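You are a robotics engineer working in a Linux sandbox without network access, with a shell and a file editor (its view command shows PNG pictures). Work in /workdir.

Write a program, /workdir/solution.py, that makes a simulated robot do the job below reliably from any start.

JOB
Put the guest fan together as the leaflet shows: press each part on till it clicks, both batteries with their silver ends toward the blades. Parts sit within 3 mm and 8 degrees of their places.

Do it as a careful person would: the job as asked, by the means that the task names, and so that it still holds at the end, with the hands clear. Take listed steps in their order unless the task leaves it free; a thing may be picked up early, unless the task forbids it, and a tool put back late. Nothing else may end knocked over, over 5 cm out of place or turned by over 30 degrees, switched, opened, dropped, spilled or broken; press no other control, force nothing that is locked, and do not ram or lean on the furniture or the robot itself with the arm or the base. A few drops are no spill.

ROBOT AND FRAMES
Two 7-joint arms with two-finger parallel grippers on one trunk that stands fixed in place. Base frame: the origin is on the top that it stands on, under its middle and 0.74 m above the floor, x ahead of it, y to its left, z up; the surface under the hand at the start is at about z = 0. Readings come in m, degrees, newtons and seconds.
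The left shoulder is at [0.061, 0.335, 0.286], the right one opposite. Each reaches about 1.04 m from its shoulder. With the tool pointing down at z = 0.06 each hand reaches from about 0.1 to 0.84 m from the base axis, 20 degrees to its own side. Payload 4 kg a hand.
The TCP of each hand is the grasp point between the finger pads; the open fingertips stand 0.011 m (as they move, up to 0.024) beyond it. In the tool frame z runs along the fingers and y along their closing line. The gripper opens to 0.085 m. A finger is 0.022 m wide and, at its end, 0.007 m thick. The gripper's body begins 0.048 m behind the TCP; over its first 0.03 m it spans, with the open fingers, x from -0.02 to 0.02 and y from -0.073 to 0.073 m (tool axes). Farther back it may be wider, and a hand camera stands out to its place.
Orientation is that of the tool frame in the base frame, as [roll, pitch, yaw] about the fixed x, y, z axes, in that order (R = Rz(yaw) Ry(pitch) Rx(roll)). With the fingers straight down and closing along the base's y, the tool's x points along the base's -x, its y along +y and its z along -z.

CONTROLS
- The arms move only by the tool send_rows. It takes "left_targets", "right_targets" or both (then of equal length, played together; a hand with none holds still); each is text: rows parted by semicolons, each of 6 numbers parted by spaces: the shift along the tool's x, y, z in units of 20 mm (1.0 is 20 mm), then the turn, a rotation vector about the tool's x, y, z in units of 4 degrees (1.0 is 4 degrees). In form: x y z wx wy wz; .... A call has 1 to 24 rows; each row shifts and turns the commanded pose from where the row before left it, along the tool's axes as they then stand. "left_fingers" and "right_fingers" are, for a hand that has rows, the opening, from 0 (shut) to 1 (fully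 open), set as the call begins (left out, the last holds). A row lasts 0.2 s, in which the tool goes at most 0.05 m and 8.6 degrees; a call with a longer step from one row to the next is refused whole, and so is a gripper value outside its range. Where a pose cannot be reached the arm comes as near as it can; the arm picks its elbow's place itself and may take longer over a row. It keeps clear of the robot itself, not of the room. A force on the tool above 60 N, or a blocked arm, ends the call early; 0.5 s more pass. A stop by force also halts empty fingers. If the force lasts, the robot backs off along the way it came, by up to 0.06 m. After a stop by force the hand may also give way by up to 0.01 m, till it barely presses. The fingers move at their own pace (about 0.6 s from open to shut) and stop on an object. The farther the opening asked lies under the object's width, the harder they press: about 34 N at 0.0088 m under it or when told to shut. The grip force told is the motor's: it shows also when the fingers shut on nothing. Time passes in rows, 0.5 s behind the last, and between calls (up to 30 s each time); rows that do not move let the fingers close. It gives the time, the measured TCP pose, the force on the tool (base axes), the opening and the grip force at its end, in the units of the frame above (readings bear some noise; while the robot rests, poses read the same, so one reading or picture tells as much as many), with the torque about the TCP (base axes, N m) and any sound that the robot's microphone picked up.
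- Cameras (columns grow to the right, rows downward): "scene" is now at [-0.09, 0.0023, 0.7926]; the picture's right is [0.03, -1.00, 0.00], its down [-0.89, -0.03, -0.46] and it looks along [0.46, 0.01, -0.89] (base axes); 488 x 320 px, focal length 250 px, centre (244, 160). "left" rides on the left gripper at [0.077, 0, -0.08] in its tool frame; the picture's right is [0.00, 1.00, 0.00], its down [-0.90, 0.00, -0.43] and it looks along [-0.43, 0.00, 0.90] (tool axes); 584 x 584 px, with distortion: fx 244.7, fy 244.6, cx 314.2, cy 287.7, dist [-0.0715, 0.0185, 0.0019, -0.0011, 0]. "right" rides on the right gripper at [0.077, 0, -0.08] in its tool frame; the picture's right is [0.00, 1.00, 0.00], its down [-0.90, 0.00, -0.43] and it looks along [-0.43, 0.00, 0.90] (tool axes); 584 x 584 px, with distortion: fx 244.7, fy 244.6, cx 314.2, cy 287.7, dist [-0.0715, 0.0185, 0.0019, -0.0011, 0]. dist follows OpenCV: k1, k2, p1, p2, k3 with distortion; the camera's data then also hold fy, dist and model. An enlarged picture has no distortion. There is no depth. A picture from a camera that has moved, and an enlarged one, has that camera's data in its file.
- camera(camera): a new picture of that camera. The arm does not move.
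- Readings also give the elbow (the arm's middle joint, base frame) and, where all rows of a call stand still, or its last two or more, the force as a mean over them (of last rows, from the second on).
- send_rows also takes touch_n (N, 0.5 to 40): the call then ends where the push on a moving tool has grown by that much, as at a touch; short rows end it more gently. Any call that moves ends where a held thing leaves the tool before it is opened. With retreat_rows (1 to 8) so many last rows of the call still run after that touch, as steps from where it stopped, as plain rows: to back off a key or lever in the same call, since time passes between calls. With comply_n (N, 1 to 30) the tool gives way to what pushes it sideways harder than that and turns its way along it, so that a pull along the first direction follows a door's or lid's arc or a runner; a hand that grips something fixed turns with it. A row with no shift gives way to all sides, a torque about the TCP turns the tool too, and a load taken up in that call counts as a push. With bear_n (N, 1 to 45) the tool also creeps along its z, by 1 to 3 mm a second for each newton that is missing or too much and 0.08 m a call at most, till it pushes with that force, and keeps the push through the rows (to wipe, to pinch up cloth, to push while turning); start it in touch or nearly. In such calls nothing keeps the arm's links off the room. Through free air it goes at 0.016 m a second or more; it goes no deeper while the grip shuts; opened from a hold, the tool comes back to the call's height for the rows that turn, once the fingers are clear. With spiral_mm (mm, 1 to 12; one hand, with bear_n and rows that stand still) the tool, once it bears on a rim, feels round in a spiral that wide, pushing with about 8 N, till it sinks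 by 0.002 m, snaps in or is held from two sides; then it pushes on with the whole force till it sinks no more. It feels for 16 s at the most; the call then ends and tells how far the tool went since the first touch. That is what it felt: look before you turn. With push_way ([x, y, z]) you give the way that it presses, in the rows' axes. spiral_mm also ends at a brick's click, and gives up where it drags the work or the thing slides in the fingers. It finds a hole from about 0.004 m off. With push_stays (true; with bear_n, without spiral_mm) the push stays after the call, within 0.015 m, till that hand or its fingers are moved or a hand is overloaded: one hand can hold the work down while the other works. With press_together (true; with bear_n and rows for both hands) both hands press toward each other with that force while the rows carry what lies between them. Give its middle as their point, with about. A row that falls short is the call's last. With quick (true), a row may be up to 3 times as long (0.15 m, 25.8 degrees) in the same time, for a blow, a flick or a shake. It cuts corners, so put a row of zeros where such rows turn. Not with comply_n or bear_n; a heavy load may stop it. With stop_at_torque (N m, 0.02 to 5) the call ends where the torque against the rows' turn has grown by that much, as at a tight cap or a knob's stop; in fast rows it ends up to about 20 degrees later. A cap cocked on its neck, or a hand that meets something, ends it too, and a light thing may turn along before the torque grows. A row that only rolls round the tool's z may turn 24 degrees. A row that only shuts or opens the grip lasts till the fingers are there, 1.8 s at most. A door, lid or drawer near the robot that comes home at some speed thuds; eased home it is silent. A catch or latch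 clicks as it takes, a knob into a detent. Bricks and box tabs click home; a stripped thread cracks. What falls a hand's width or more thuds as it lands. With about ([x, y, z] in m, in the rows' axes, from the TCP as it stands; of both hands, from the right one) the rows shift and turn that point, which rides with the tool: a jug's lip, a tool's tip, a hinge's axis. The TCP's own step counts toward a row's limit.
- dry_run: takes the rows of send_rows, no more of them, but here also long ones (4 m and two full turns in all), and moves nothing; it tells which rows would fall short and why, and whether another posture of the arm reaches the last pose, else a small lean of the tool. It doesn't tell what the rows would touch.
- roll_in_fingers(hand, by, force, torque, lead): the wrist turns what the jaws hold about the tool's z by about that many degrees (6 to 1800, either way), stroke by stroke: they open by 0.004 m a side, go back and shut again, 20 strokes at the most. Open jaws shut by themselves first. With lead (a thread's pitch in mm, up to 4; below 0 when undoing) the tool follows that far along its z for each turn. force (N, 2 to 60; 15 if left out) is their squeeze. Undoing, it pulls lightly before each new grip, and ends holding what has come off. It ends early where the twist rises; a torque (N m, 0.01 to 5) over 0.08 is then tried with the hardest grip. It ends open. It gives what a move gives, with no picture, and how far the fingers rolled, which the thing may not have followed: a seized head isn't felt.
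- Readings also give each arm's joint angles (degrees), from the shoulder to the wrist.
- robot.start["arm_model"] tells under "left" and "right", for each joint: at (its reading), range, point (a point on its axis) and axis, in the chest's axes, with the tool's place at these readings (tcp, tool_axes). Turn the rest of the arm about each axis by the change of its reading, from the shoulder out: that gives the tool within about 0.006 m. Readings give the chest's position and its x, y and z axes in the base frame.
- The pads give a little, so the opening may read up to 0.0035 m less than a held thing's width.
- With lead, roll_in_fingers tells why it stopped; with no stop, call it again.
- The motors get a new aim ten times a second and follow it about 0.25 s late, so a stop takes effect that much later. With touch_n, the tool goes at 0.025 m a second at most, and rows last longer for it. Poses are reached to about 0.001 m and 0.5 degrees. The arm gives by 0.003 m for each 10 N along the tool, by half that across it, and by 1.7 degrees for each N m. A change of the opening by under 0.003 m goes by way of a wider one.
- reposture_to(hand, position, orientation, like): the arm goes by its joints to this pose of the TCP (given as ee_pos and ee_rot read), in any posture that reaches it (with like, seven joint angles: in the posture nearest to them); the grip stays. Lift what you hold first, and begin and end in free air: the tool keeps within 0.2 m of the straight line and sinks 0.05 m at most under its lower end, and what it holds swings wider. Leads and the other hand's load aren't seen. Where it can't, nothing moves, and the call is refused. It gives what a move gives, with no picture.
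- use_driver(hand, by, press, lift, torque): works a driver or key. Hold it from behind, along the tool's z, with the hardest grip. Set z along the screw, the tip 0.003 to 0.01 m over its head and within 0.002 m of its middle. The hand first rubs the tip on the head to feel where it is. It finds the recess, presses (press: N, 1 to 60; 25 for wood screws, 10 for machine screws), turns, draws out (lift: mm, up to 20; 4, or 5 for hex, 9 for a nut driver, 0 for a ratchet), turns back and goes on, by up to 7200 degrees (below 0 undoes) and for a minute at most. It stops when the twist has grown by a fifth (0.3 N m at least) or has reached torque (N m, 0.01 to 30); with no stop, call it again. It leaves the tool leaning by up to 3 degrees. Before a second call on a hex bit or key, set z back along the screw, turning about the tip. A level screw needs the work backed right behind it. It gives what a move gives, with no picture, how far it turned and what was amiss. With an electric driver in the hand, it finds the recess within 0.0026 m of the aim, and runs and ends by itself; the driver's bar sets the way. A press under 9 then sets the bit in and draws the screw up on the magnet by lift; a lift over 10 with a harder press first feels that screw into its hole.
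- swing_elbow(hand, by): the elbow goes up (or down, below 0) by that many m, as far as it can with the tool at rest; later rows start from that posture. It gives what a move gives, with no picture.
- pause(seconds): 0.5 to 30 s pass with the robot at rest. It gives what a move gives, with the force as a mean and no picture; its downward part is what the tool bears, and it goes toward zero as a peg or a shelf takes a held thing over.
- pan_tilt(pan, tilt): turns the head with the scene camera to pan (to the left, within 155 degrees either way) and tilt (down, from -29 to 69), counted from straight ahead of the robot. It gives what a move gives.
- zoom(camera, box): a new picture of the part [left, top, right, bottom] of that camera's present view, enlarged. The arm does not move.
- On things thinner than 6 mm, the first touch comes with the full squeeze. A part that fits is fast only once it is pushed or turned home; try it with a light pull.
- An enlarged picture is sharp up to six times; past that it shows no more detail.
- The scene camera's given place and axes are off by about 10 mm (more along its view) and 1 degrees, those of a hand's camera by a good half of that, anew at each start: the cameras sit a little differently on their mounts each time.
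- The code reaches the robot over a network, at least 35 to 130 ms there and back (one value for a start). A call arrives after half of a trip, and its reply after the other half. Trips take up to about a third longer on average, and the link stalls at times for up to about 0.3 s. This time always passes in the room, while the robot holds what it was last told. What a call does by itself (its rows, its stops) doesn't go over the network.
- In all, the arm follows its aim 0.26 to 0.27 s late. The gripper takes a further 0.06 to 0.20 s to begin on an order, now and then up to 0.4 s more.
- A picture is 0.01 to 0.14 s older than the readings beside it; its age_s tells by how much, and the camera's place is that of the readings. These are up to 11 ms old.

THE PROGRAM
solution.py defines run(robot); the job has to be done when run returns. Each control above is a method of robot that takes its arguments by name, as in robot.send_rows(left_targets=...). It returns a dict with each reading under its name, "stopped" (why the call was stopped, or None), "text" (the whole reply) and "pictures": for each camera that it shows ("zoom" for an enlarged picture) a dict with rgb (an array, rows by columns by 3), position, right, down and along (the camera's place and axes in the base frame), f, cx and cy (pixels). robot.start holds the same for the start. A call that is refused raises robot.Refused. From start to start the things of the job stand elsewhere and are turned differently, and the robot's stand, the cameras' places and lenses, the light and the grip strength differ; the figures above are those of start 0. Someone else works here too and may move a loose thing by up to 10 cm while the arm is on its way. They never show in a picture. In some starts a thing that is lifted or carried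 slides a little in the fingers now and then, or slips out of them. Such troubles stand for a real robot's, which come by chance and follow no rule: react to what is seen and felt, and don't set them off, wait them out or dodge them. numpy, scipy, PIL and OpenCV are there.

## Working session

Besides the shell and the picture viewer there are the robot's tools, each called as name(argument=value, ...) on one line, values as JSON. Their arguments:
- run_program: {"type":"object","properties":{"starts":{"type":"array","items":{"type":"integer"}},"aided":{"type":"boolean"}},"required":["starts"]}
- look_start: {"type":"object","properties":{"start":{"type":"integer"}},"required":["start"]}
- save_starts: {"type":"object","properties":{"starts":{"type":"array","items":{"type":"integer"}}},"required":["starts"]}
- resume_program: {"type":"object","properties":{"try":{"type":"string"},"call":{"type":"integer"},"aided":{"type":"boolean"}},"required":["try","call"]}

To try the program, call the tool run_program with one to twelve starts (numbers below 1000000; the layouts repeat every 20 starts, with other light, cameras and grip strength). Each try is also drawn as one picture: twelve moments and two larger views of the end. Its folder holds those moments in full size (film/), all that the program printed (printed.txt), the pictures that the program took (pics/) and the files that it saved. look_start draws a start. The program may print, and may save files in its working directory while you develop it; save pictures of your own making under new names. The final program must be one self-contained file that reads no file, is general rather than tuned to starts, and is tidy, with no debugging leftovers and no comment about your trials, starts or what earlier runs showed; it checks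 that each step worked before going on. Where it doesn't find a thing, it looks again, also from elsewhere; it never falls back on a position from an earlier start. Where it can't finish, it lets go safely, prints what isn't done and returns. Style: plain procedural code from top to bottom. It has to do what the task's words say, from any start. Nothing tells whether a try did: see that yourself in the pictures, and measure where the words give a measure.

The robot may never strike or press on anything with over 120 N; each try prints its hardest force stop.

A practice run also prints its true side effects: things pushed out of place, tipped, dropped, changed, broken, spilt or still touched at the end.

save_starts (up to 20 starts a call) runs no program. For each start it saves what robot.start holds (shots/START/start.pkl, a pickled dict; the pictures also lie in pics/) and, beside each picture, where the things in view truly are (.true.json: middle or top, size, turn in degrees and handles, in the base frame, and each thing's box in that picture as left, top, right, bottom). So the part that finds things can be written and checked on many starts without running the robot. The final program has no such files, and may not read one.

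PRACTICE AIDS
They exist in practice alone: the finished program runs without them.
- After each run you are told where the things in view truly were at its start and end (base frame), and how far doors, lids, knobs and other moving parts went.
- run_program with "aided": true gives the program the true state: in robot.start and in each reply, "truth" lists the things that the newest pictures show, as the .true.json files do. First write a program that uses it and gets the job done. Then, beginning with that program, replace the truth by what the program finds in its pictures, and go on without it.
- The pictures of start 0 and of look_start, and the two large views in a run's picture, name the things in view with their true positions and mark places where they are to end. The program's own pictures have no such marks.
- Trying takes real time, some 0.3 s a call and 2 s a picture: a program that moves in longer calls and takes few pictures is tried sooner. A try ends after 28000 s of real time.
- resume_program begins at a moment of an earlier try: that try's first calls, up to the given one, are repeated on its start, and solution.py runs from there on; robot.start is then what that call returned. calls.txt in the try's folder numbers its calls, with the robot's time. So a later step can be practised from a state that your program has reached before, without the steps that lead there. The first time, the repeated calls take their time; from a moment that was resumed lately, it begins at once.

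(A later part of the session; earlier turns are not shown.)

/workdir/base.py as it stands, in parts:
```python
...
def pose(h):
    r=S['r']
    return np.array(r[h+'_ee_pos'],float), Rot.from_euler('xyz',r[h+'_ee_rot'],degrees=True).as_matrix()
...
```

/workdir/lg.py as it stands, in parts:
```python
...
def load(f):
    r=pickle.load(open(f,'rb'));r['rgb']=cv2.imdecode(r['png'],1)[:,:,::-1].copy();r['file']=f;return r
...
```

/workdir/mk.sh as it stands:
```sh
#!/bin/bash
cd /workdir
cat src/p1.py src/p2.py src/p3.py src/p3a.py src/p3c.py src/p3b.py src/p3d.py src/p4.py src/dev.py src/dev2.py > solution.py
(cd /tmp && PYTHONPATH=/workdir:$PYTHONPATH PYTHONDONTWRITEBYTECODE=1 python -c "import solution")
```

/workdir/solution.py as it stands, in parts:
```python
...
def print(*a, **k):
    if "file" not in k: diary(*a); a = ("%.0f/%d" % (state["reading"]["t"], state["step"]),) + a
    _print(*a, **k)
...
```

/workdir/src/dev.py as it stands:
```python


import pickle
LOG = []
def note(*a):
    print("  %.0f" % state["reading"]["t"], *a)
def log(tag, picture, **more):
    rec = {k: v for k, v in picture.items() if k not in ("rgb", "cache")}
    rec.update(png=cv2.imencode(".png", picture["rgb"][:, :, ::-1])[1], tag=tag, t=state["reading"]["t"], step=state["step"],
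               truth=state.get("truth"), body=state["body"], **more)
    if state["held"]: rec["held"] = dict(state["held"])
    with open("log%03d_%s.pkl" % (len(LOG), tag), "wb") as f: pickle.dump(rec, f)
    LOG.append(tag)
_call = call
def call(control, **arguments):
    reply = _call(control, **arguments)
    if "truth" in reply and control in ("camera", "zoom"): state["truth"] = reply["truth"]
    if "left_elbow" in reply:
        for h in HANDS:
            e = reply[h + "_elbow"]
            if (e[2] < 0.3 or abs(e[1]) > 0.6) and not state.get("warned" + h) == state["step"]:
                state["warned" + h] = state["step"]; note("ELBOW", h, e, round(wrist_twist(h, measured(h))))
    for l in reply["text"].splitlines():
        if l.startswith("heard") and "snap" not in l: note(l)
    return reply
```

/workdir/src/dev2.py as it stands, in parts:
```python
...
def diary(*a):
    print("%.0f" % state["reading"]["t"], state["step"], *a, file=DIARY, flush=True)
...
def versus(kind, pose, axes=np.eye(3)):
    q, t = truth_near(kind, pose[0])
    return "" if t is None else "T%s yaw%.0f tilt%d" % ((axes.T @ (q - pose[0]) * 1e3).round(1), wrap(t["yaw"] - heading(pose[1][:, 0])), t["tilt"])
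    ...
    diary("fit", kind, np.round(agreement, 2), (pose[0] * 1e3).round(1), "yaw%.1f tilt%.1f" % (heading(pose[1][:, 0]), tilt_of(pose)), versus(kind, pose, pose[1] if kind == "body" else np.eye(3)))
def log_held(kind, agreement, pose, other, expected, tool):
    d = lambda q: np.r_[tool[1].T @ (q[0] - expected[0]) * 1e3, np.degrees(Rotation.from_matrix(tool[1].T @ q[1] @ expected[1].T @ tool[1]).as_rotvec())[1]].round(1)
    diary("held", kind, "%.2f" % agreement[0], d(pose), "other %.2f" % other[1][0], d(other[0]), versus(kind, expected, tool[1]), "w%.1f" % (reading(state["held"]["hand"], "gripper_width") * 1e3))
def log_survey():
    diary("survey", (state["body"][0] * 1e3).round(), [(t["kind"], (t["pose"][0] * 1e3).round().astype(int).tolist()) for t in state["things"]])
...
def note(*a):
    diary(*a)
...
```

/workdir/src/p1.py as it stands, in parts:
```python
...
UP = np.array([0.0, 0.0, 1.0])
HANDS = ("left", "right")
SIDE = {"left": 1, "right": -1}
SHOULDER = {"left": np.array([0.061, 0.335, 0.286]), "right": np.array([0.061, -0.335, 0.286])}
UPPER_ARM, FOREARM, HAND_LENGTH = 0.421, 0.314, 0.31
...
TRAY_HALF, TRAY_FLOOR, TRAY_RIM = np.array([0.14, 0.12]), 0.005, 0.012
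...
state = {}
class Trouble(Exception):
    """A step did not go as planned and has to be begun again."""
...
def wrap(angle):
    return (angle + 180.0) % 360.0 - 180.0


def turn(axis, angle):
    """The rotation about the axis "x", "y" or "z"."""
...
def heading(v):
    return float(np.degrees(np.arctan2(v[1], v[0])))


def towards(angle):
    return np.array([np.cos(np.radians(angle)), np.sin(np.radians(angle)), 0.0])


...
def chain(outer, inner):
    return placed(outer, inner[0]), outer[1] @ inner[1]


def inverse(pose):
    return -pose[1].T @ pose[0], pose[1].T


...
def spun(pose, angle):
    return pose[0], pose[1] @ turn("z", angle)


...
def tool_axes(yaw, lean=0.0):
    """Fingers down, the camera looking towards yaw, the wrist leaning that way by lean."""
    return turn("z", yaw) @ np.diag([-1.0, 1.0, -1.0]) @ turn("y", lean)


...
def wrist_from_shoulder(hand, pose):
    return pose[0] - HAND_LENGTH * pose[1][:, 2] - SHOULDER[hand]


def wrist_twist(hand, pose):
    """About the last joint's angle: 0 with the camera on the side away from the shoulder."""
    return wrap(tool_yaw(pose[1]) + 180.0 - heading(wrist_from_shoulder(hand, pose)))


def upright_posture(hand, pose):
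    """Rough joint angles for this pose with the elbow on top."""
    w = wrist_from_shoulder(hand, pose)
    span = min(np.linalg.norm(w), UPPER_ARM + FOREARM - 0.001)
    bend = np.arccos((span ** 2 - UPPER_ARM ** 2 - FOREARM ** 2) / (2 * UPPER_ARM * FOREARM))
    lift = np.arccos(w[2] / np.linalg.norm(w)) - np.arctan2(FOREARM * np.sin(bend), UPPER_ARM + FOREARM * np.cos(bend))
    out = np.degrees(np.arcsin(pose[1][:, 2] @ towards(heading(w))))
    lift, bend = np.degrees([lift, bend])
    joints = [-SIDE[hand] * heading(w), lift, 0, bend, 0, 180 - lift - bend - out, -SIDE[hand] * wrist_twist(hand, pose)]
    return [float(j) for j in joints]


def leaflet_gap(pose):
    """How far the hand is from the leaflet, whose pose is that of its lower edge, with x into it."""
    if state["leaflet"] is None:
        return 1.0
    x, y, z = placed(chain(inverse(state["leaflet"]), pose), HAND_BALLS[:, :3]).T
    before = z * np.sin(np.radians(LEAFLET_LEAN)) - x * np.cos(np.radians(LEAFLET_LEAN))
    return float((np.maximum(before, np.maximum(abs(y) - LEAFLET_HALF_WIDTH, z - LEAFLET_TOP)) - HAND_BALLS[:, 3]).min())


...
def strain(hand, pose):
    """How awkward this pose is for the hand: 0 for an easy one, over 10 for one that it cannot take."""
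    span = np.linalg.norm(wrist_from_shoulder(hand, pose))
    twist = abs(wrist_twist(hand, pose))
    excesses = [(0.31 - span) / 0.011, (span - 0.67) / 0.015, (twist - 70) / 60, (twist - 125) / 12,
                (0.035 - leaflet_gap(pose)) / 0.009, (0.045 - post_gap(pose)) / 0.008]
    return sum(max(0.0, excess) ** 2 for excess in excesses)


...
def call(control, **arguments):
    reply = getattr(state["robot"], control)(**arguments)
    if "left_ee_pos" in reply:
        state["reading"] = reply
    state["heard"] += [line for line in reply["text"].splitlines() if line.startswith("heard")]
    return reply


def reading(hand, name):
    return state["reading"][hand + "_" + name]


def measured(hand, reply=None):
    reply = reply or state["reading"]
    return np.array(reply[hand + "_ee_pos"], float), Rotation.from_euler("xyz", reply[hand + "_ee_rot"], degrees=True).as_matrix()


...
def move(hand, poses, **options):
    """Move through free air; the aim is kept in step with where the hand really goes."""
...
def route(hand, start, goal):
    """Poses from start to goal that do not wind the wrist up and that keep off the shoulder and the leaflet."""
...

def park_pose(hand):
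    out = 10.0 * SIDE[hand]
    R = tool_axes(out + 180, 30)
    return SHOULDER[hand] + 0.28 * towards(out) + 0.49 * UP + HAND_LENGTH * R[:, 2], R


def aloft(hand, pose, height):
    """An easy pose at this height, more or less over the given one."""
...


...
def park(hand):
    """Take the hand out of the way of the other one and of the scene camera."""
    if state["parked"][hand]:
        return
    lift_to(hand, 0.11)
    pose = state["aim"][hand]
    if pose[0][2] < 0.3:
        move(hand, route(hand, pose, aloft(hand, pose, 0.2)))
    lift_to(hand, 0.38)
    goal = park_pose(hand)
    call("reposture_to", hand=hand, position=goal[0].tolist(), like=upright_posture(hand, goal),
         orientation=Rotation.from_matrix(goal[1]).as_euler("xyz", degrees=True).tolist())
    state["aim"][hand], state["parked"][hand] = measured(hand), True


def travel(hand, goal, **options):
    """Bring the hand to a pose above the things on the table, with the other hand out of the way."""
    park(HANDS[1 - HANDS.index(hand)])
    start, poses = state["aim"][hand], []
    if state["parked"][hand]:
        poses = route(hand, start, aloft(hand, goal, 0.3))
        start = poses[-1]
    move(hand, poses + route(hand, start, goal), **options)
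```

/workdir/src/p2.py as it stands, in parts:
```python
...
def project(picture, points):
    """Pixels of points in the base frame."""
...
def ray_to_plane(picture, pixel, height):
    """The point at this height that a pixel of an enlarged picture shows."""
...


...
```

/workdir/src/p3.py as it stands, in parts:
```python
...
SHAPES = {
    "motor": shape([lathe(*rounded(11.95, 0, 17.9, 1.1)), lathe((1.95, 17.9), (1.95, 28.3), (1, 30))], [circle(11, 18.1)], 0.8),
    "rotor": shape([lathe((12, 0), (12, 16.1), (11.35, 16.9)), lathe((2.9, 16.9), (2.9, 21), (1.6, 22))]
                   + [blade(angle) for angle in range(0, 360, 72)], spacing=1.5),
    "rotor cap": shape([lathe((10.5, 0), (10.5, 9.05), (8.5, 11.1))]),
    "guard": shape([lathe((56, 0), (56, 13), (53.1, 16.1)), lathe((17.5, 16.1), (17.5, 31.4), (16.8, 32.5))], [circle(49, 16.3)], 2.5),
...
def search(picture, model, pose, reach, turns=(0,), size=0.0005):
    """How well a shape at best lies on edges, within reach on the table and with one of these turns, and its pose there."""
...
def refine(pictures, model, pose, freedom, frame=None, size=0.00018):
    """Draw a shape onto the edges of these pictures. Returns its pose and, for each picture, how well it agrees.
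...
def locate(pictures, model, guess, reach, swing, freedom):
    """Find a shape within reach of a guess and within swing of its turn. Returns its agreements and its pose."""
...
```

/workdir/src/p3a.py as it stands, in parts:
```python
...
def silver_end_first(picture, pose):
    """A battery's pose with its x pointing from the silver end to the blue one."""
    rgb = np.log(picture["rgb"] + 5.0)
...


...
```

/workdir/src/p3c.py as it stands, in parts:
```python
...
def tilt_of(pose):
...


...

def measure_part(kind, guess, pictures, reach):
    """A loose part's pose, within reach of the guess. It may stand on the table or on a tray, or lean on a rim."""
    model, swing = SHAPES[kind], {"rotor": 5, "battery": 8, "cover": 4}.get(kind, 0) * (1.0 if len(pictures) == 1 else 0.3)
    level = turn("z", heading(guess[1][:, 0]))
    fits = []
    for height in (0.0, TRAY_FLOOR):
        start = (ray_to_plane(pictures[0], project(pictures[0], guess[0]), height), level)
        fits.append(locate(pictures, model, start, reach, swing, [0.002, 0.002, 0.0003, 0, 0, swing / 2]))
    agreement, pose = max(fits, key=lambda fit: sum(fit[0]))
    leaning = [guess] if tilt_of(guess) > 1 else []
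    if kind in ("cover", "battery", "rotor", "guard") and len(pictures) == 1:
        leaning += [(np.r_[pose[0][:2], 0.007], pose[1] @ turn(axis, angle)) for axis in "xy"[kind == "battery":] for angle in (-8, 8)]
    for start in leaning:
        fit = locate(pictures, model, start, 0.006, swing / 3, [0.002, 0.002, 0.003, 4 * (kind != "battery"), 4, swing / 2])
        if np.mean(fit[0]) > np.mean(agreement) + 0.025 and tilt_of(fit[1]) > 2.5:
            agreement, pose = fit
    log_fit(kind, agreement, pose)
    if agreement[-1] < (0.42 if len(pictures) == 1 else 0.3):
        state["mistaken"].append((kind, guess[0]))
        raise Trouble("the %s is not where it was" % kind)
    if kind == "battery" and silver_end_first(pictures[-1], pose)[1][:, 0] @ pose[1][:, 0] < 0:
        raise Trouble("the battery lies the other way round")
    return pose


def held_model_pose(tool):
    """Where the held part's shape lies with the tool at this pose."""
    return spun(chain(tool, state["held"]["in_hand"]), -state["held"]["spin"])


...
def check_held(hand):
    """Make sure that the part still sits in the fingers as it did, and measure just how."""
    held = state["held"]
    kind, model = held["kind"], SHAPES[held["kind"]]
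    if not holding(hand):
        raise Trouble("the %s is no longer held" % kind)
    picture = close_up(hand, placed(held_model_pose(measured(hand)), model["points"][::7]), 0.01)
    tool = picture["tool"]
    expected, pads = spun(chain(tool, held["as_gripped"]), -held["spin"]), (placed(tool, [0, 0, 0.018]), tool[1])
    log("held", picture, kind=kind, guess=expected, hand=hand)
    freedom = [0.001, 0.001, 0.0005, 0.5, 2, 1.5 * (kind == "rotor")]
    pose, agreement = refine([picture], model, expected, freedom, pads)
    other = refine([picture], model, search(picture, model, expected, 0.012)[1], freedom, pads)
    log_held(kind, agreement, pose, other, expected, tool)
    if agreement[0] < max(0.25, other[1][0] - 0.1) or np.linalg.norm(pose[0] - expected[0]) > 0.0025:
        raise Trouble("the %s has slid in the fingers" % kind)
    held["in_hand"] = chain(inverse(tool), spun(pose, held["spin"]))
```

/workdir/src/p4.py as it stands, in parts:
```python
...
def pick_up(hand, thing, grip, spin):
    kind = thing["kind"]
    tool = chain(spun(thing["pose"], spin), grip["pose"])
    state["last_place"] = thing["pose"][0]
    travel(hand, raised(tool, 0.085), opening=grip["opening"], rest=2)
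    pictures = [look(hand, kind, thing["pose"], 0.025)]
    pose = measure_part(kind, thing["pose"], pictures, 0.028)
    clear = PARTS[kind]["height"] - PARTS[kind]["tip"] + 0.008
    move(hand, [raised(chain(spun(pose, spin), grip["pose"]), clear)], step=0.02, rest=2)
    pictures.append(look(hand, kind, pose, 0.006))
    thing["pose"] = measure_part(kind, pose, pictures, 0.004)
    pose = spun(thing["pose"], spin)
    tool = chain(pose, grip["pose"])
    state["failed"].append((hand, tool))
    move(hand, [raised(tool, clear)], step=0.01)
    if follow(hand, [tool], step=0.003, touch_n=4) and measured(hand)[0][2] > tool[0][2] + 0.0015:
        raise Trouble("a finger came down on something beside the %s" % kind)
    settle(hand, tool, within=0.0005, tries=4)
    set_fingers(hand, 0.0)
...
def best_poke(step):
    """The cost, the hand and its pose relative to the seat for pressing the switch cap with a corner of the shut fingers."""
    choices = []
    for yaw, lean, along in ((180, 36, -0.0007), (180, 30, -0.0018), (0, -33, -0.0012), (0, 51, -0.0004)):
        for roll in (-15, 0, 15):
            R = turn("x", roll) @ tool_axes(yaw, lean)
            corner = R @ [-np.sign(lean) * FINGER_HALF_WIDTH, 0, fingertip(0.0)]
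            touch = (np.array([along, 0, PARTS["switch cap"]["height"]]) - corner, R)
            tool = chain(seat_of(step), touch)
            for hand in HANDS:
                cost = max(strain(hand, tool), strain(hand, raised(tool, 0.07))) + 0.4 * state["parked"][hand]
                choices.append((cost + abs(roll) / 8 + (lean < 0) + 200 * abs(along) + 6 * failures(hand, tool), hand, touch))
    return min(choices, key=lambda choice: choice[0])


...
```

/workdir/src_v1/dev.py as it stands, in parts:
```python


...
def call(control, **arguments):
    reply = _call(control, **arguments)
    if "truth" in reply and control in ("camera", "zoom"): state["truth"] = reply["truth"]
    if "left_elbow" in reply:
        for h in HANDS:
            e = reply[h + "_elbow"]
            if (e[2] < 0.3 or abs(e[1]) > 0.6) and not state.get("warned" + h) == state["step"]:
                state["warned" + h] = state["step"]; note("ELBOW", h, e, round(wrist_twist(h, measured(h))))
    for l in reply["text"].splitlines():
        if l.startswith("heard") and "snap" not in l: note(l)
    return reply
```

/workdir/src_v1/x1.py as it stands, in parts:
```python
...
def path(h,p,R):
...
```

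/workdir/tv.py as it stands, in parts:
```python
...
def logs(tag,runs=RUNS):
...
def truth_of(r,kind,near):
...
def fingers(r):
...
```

View /workdir/m.png

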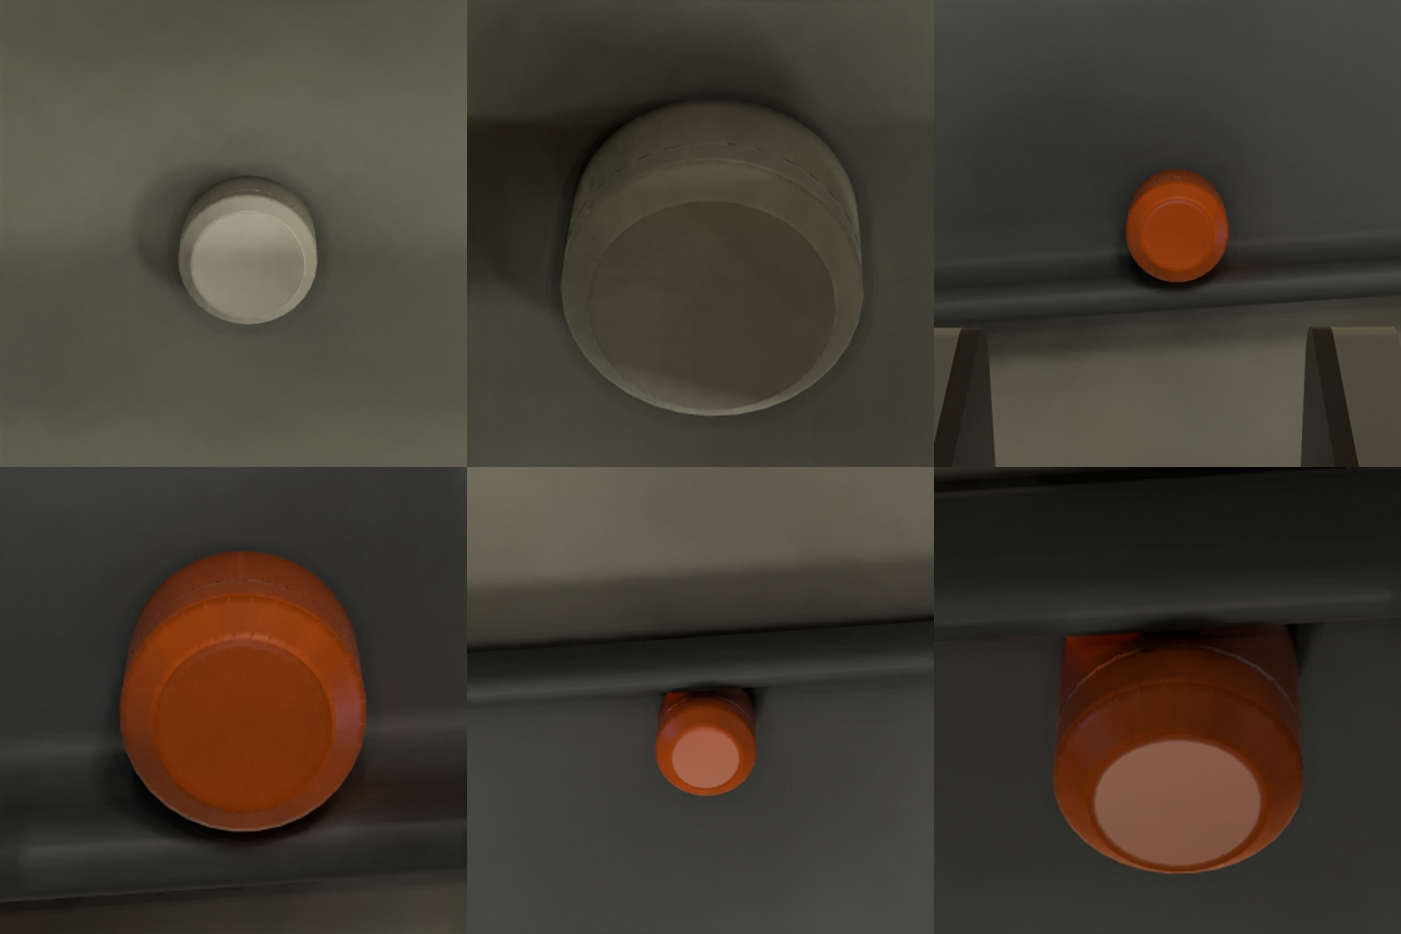

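```bash
cd /workdir && cat > src/x8.py <<'E'

def run(robot):
    state.update(robot=robot, reading=robot.start, heard=[], parked=dict.fromkeys(HANDS, False), leaflet=None, body=None, things=[], held=None, failed=[], step=0, mounts={})
    state["aim"] = {hand: measured(hand) for hand in HANDS}
    h="right"
    def show(tag): print(tag, (np.array(reading(h,"elbow"))*100).round().astype(int), np.round(reading(h,"joint angles")).astype(int))
    p=np.array([0.36,0.05,0.16]); out=heading(p-SHOULDER[h])
    for yaw,name in ((out+180+60,"in"),(out+180-60,"outw")):
        for hand in HANDS: park(hand)
        travel(h,(p,tool_axes(yaw,0))); show(name+" 0")
        for lean in (20,36,51):
            move(h,[(p,tool_axes(yaw,lean))]); show(lean)
        move(h,[(p,tool_axes(yaw,51))],rest=12); show("rest")
        r=call("swing_elbow",hand=h,by=0.3); show("swung"); print(r["stopped"], (measured(h)[0]-p).round(4))
        move(h,[(p-0.05*UP,tool_axes(yaw,51))],step=.005); show("down")
        move(h,[(p,tool_axes(yaw,51))],step=.005); show("up")
        move(h,[(p,tool_axes(yaw,0))]); show("0")
E
cat src/p1.py src/x8.py > solution.py
```

```text
(no output)
```

run_program(starts=[80], aided=true)

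```text
start 80: the program ran to its end; ended at 77 s after 29 calls; force stops 0; side effects: none; picture: runs/027_start80/film.png
truly, at the start (base frame, m): fan body middle [0.274, 0.043, 0.013], turned -12.0 degrees; fan motor middle [0.2, 0.162, 0.015], turned -36.0 degrees; five-blade rotor middle [0.301, 0.343, 0.016], turned -105.0 degrees; rotor cap middle [0.451, 0.094, 0.006], turned 92.0 degrees; fan guard middle [0.436, 0.305, 0.021], turned -90.0 degrees; blue battery middle [0.36, -0.285, 0.012], turned -111.0 degrees; blue battery middle [0.466, -0.041, 0.007], turned -99.0 degrees; battery cover middle [0.31, -0.097, 0.009], turned -30.0 degrees; switch cap middle [0.46, -0.112, 0.006], turned 24.0 degrees; guest fan leaflet middle [0.626, -0.012, 0.133], turned -91.0 degrees; fan head tray middle [0.371, 0.295, 0.006], turned -90.0 degrees; fan handle tray middle [0.335, -0.306, 0.006], turned -92.0 degrees
truly, at the end (base frame, m): fan body middle [0.274, 0.043, 0.013], turned -12.0 degrees; fan motor middle [0.2, 0.162, 0.015], turned -36.0 degrees; five-blade rotor middle [0.301, 0.343, 0.016], turned -105.0 degrees; rotor cap middle [0.451, 0.094, 0.006], turned 92.0 degrees; fan guard middle [0.436, 0.305, 0.021], turned -90.0 degrees; blue battery middle [0.36, -0.285, 0.012], turned -111.0 degrees; blue battery middle [0.466, -0.041, 0.007], turned -99.0 degrees; battery cover middle [0.31, -0.097, 0.009], turned -30.0 degrees; switch cap middle [0.46, -0.112, 0.006], turned 24.0 degrees; guest fan leaflet middle [0.626, -0.012, 0.133], turned -91.0 degrees; fan head tray middle [0.371, 0.295, 0.006], turned -90.0 degrees; fan handle tray middle [0.335, -0.306, 0.006], turned -92.0 degrees
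in 0 [ 29 -22  62] [ 28  38 -40  91  27  61  38]
20 [ 32 -31  62] [  7  39 -51 101  17  44  52]
36 [ 36 -38  57] [ -8  48 -62 106  12  34  64]
51 [ 41 -45  49] [-18  62 -70 109  11  29  74]
rest [ 41 -45  49] [-18  62 -70 109  11  29  74]
swung [ 30 -23  62] [ 23  37   2 111 -67  59 142]
None [ 0.0001  0.     -0.0004]
down [ 33 -22  59] [ 23  44   2 112 -72  56 150]
up [ 30 -23  62] [ 23  37   2 111 -67  59 141]
0 [ 15 -11  64] [ 68  33  26  92 -17  58  75]
outw 0 [ 24 -18  64] [ 43  34 -14  90   9  58 -67]
20 [ 16 -16  65] [ 62  29  -2 102  28  46 -91]
36 [  9 -11  65] [  85   31   16  108   43   42 -112]
51 [ 2 -7 61] [  99   39   26  112   56   44 -132]
rest [ 2 -7 62] [  99   39   26  112   56   44 -132]
swung [ 5 -7 62] [  92   37   16  112   61   49 -136]
None [ 0.0007  0.0006 -0.0006]
down [ 5 -3 59] [  93   44   17  113   64   45 -144]
up [ 5 -7 62] [  92   37   16  112   61   49 -136]
0 [ 23 -18  64] [ 43  33 -13  91   9  57 -67]
```

```bash
cd /workdir && python - <<'E'
s=open('/workdir/src/p1.py').read()
a=s.index("def upright_posture(");b=s.index("def leaflet_gap(")
s=s[:a]+'''def upright_posture(hand, pose):
    """Rough joint angles for this pose with the elbow on top."""
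    w = wrist_from_shoulder(hand, pose)
    span = min(np.linalg.norm(w), UPPER_ARM + FOREARM - 0.001)
    bend = np.arccos(max(-1.0, (span ** 2 - UPPER_ARM ** 2 - FOREARM ** 2) / (2 * UPPER_ARM * FOREARM)))
    lift = np.arccos(w[2] / np.linalg.norm(w)) - np.arctan2(FOREARM * np.sin(bend), UPPER_ARM + FOREARM * np.cos(bend))
    wrist = (turn("z", heading(w)) @ turn("y", np.degrees(lift + bend))).T @ pose[1]
    rolls = [-heading(w), -heading(wrist[:, 2]), -heading(wrist[2] * [1, -1, 0])]
    first, fifth, last = (SIDE[hand] * wrap(roll) for roll in rolls)
    return [first, float(np.degrees(lift)), 0.0, float(np.degrees(bend)), fifth, float(np.degrees(np.arccos(wrist[2, 2]))), last]


'''+s[b:]
open('/workdir/src/p1.py','w').write(s)
E
python - <<'E'
exec(open('/workdir/src/p1.py').read())
import pickle
st=pickle.load(open('/workdir/shots/0/start.pkl','rb'))
print([j['range'] for j in st['arm_model']['left']['joints']] if 'joints' in st['arm_model']['left'] else st['arm_model']['left'].keys())
h='right';p=np.array([0.36,0.05,0.16]); out=heading(p-SHOULDER[h])
for yaw in (out+240,out+120):
  for l in (0,51): print(np.round(upright_posture(h,(p,tool_axes(yaw,l)))),round(wrist_twist(h,(p,tool_axes(yaw,l)))))
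for h in HANDS: print(np.round(upright_posture(h,measured(h,st))),st[h+'_joint angles'], np.round(upright_posture(h,park_pose(h))))
E
```

```text
dict_keys(['at', 'range', 'point', 'axis', 'slides', 'tcp', 'tool_axes'])
[ 52.  32.   0.  91.  -0.  57. -60.] 60
[  23.   37.    0.  111.   67.   58. -141.] 90
[52. 32.  0. 91. -0. 57. 60.] -60
[ 82.  37.   0. 111. -67.  58. 141.] -90
[-13.  17.   0.  96.   0.  68. 167.] [14.2, 18.5, 37.2, 96.4, -11.8, 69.1, -154.2] [-10.  -4.   0.  81.   0.  73.   0.]
[  45.   18.    0.   80.   -0.   81. -135.] [41.0, 18.1, -4.4, 80.9, 1.4, 81.0, 134.6] [-10.  -4.   0.  81.  -0.  73.  -0.]
```

```bash
cd /workdir && python - <<'E'
import pickle
st=pickle.load(open('/workdir/shots/0/start.pkl','rb'));print(st['arm_model']['left']['range'])
s=open('/workdir/src/p1.py').read()
s=s.replace("rolls = [-heading(w), -heading(wrist[:, 2]), -heading(wrist[2] * [1, -1, 0])]","rolls = [-heading(w), heading(wrist[:, 2]), heading(wrist[2] * [1, -1, 0])]")
s=s.replace('''    twist = abs(wrist_twist(hand, pose))
    excesses = [(0.31 - span) / 0.011, (span - 0.67) / 0.015, (twist - 70) / 60, (twist - 125) / 12,
''','''    twist, (*_, forearm_roll, _, wrist_roll) = abs(wrist_twist(hand, pose)), upright_posture(hand, pose)
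    excesses = [(0.31 - span) / 0.011, (span - 0.67) / 0.015, (twist - 70) / 60, (twist - 125) / 12,
                (abs(forearm_roll) - 25) / 30, (abs(wrist_roll) - 135) / 12,
''')
s=s.replace('''def park_pose(hand):''','''def fly(hand, poses, rest=0, **options):
    """Move through poses leg by leg, and between the legs bring the elbow back on top if it has swung to a side."""
    leg = []
    for number, pose in enumerate(poses, 1):
        leg.append(pose)
        turned = state["aim"][hand][1].T @ pose[1]
        if number < len(poses) and turned[2, 2] > 0.96 and turned[0, 0] > 0.4:
            continue
        move(hand, leg, rest=rest * (number == len(poses)), **options)
        leg, elbow = [], np.array(reading(hand, "elbow"))
        aside = SIDE[hand] * (elbow - SHOULDER[hand]) @ towards(heading(wrist_from_shoulder(hand, pose)) + 90)
        if abs(aside) > 0.16 or aside > 0.05 and SIDE[hand] * elbow[1] > 0.42:
            note("swing", hand, elbow, round(aside, 2))
            call("swing_elbow", hand=hand, by=0.3)
            move(hand, [pose], rest=rest * (number == len(poses)))


def park_pose(hand):''')
s=s.replace("        move(hand, route(hand, pose, aloft(hand, pose, 0.2)))","        fly(hand, route(hand, pose, aloft(hand, pose, 0.2)))")
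s=s.replace("    move(hand, poses + route(hand, start, goal), **options)","    fly(hand, poses + route(hand, start, goal), **options)")
open('/workdir/src/p1.py','w').write(s)

s=open('/workdir/src/p3c.py').read()
a=s.index("def measure_part(");b=s.index("def held_model_pose(")
s=s[:a]+'''def measure_part(kind, guess, picture):
    """A loose part's pose near the guess. It may stand on the table or on a tray, or lean on a rim."""
    model, swing = SHAPES[kind], {"rotor": 5, "battery": 8, "cover": 4}.get(kind, 0)
    fits = []
    for height in (0.0, TRAY_FLOOR):
        start = (ray_to_plane(picture, project(picture, guess[0]), height), turn("z", heading(guess[1][:, 0])))
        (agreement,), pose = locate([picture], model, start, 0.028, swing, [0.002, 0.002, 0.0003, 0, 0, swing / 2])
        fits.append((agreement - 10 * abs(height - guess[0][2]), pose))
    agreement, level = max(fits, key=lambda fit: fit[0])
    for axis in {"cover": "xy", "rotor": "xy", "guard": "xy", "battery": "y"}.get(kind, ""):
        for angle in (-8, 8):
            start = (np.r_[level[0][:2], 0.007], level[1] @ turn(axis, angle))
            (agreement,), pose = locate([picture], model, start, 0.006, swing / 3, leeway(kind))
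            fits.append((agreement - 0.03 - (tilt_of(pose) < 2.5), pose))
    agreement, pose = max(fits, key=lambda fit: fit[0])
    log_fit(kind, [agreement], pose)
    if agreement < 0.4:
        state["mistaken"].append((kind, guess[0]))
        raise Trouble("the %s is not where it was" % kind)
    if kind == "battery" and silver_end_first(picture, pose)[1][:, 0] @ pose[1][:, 0] < 0:
        raise Trouble("the battery lies the other way round")
    return pose


def leeway(kind):
    """How far off the first guess of a leaning part's pose may be."""
    return [0.002, 0.002, 0.003, 4 * (kind != "battery"), 4, 2 * (kind != "guard")]


def confirm_part(kind, guess, pictures):
    """A loose part's exact pose from two pictures, the second taken from just over it."""
    model, fits = SHAPES[kind], []
    for height in (0.0, TRAY_FLOOR):
        start = (ray_to_plane(pictures[0], project(pictures[0], guess[0]), height), turn("z", heading(guess[1][:, 0])))
        pose, agreement = refine(pictures, model, start, [0.002, 0.002, 0.0003, 0, 0, kind in ("rotor", "battery", "cover")])
        fits.append((sum(agreement) - 20 * abs(height - guess[0][2]), agreement, pose))
    if tilt_of(guess) > 1:
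        pose, agreement = refine(pictures, model, guess, leeway(kind))
        fits.append((sum(agreement) - 0.05, agreement, pose))
    _, agreement, pose = max(fits, key=lambda fit: fit[0])
    log_fit(kind, agreement, pose)
    if agreement[-1] < 0.28:
        raise Trouble("the %s is no longer where it was" % kind)
    return pose


'''+s[b:]
a=s.index("    freedom = [0.001, 0.001, 0.0005")
s=s[:a]+'''    freedom = [0.002, 0.001, 0.0005, 0.5, 2, 1.5 * (kind == "rotor")]
    starts = [expected] + [search(picture, model, expected, reach)[1] for reach in (0.002, 0.012)]
    fits = [refine([picture], model, start, freedom, pads) for start in starts]
    pose, (agreement,) = max(fits, key=lambda fit: fit[1][0] - 10 * np.linalg.norm(fit[0][0] - expected[0]))
    log_held(kind, agreement, pose, expected, tool)
    if agreement < 0.3 or np.linalg.norm(pose[0] - expected[0]) > 0.003:
        raise Trouble("the %s has slid in the fingers" % kind)
    held["in_hand"] = chain(inverse(tool), spun(pose, held["spin"]))
'''
open('/workdir/src/p3c.py','w').write(s)

s=open('/workdir/src/p4.py').read()
s=s.replace('measure_part(kind, thing["pose"], pictures, 0.028)','measure_part(kind, thing["pose"], pictures[0])').replace('measure_part(kind, pose, pictures, 0.004)','confirm_part(kind, pose, pictures)')
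s=s.replace("((180, 36, -0.0007), (180, 30, -0.0018), (0, -33, -0.0012), (0, 51, -0.0004))","((180, 36, -0.0003), (180, 31, -0.0016), (0, -33, -0.001), (0, 51, 0.0006))")
open('/workdir/src/p4.py','w').write(s)

s=open('/workdir/src/dev2.py').read()
a=s.index("def log_held(");b=s.index("def log_survey(")
s=s[:a]+'''def log_held(kind, agreement, pose, expected, tool):
    d = lambda q: np.r_[tool[1].T @ (q[0] - expected[0]) * 1e3, np.degrees(Rotation.from_matrix(tool[1].T @ q[1] @ expected[1].T @ tool[1]).as_rotvec())[1]].round(1)
    diary("held", kind, "%.2f" % agreement, d(pose), versus(kind, expected, tool[1]), "w%.1f" % (reading(state["held"]["hand"], "gripper_width") * 1e3))
'''+s[b:]
open('/workdir/src/dev2.py','w').write(s)
s=open('/workdir/src/dev.py').read()
s=s.replace("abs(e[1]) > 0.6","abs(e[1]) > 0.5").replace('''if l.startswith("heard") and "snap" not in l: note(l)''','''if l.startswith("heard") and l.strip() != "heard: snap": note(l, reply["text"].count("heard"))''')
open('/workdir/src/dev.py','w').write(s)
E
./mk.sh
cat > tpart.py <<'E'
from tv import *
import tv
rng=np.random.default_rng(int(sys.argv[1]))
P=[r if 'in_front' in r else fingers(r) for r in logs('part',[os.path.basename(d) for d in sorted(glob.glob('runs/'+sys.argv[2]))])];res=[]
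def log_fit(kind,ag,pose): res.append((ag[-1],pose))
tv.log_fit=log_fit;state['mistaken']=[]
out={}
for a,b in zip(P,P[1:]):
    if not(a['kind']==b['kind'] and a['margin']>0.01 and b['margin']<0.01): continue
    k=a['kind'];t=truth_of(a,k,a['guess'][0]);tb=truth_of(b,k,b['guess'][0])
    if not t: continue
    g=a['guess'];res.clear();t0=time.time()
    try:
        p=measure_part(k,g,a);p2=confirm_part(k,p,[a,b])
        d1,d2=(p[0]-t['pose'][0])*1e3,(p2[0]-t['pose'][0])*1e3
        s='%d/%d %.1f/%.1f'%(res[0][0]*100,res[1][0]*100,np.hypot(*d1[:2]),np.hypot(*d2[:2]))+(' z%.1f'%d2[2])*bool(abs(d2[2])>1)+(' tilt %.0f/%d'%(tilt_of(p2),t['tilt']) if tilt_of(p2)>0 or t['tilt']>2 else '')
    except Trouble as e: s='FAIL %s %s moved %d'%([round(r[0],2) for r in res],a['file'][9:23],np.linalg.norm(tb['pose'][0]-t['pose'][0])*1e3 if tb else -1)
    out.setdefault(k,[]).append(s)
for k in out: print(k,' | '.join(out[k]))
E
python tpart.py 0 '02[56]_*'
```

```text
[[-175.0, 175.0], [-126.0, 126.0], [-175.0, 175.0], [2.0, 145.0], [-175.0, 175.0], [-117.0, 117.0], [-175.0, 175.0]]
motor 75/67 1.0/1.0 | 75/67 0.8/0.7 | 75/69 0.5/0.5 | 68/65 1.3/1.4 | 63/70 0.9/0.7 | 74/66 1.0/1.1 | 77/58 0.3/0.3
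rotor FAIL [np.float64(0.75), 0.11] start80/log022 moved 86 | 72/54 0.8/0.8 | 70/55 1.0/1.0 | 71/61 0.4/0.4 tilt 0/0 | 72/63 0.4/0.4 | 68/55 1.0/0.9 tilt 0/0 | 73/61 0.9/0.9 | 64/65 0.2/0.1 | 70/56 1.0/1.0
rotor cap 79/76 0.7/0.7 | 85/47 0.5/0.5 | 84/43 0.2/0.2 | 84/79 0.9/0.9 | 80/77 1.2/1.1 | 69/87 0.8/1.1 | 80/76 0.3/0.2 | 85/73 0.3/0.4
guard 81/66 0.5/0.6 | 80/76 1.1/1.1 | 81/76 0.5/0.5 | 83/77 1.1/1.1 | 80/73 1.0/1.0 | 79/69 0.4/0.3 | 78/76 0.6/0.6
battery 69/74 1.6/1.6 | 70/82 2.1/0.6 z-1.3 tilt 0/0 | 65/71 0.6/0.6 | 70/66 0.6/0.6 tilt 0/0 | 67/59 1.2/0.7 tilt 3/0 | 65/73 0.2/0.3 | 64/65 2.1/0.4 | 64/64 1.9/0.4 | 62/53 6.5/5.8 z7.1 tilt 4/0 | 67/72 1.5/1.1 tilt 2/0 | 63/71 1.4/1.3 tilt 0/0 | 65/70 0.7/0.6 | 73/57 0.8/0.8 tilt 0/0 | 55/68 0.3/0.4 | 55/66 1.1/1.1 tilt 0/0 | 58/67 0.2/0.2 | 60/66 5.9/1.2 | 60/67 1.2/1.1 | 62/57 6.3/6.4 z7.9 tilt 8/0 | 60/68 5.6/1.0 | 62/68 1.1/1.1 tilt 0/0 | 57/66 1.0/0.9 | 65/69 0.3/0.3 | FAIL [np.float64(0.7), 0.03] start88/log042 moved 91 | 59/69 2.1/1.1 | 69/76 1.0/0.7 z-1.4 tilt 2/0 | 61/50 5.2/5.0 z7.1 tilt 8/0
cover 81/76 1.3/1.4 | 78/57 2.4/2.2 z1.9 tilt 7/0 | 88/78 0.8/0.8 | 88/86 0.3/0.4 tilt 0/0 | 76/56 1.0/1.1 | 77/74 1.5/0.8 tilt 1/0 | 78/70 1.0/0.9 | 75/63 0.6/0.4 tilt 0/0 | 75/58 0.6/0.6
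switch cap 93/72 1.0/1.0 | 85/75 0.7/0.6 | 86/45 0.5/0.5 | 87/73 0.3/0.3 | 96/46 0.4/0.4 | 94/51 0.2/0.2 | 94/52 0.9/0.9 | 81/52 1.0/1.0 | 88/80 1.1/1.1 | 86/51 0.9/0.9 | 86/61 1.2/1.2 | 88/57 0.6/0.6 | 86/51 1.4/1.5 | 87/53 1.3/1.3 | 90/70 0.8/0.8 | 87/75 0.8/0.8 | 89/53 0.8/0.8
```

```bash
cd /workdir && ls && wc -l p*.py dev*.py && cat mk.sh && cat p1.py
```

```text
ba.py
ba2.py
ba3.py
base.py
base2.py
cal0.pkl
devutil.py
fitbody.py
fitbody2.py
fitdim.py
gaps.py
gaps2.py
geo1.py
geo2.py
geo3.py
geo4.py
lay.py
lg.py
m.png
m2.png
mk.sh
mont.py
mos.py
pics
reach.py
runs
shots
solution.py
src
src_v1
start0
tbody.py
theld.py
tpart.py
tsv.py
tsv2.py
tsv3.py
tsv4.py
tv.py
  29 devutil.py
  29 totalwc: 'p*.py': No such file or directory
```

```bash
cd /workdir && cat p2.py p3.py
```

```text
cat: p2.py: No such file or directory
cat: p3.py: No such file or directory
```

```bash
cd /workdir && cat p3a.py p3c.py
```

```text
cat: p3a.py: No such file or directory
cat: p3c.py: No such file or directory
```

```bash
cd /workdir && cat p3b.py p3d.py
```

```text
cat: p3b.py: No such file or directory
cat: p3d.py: No such file or directory
```

```bash
cd /workdir && cat p4.py
```

```text
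cat: p4.py: No such file or directory
```

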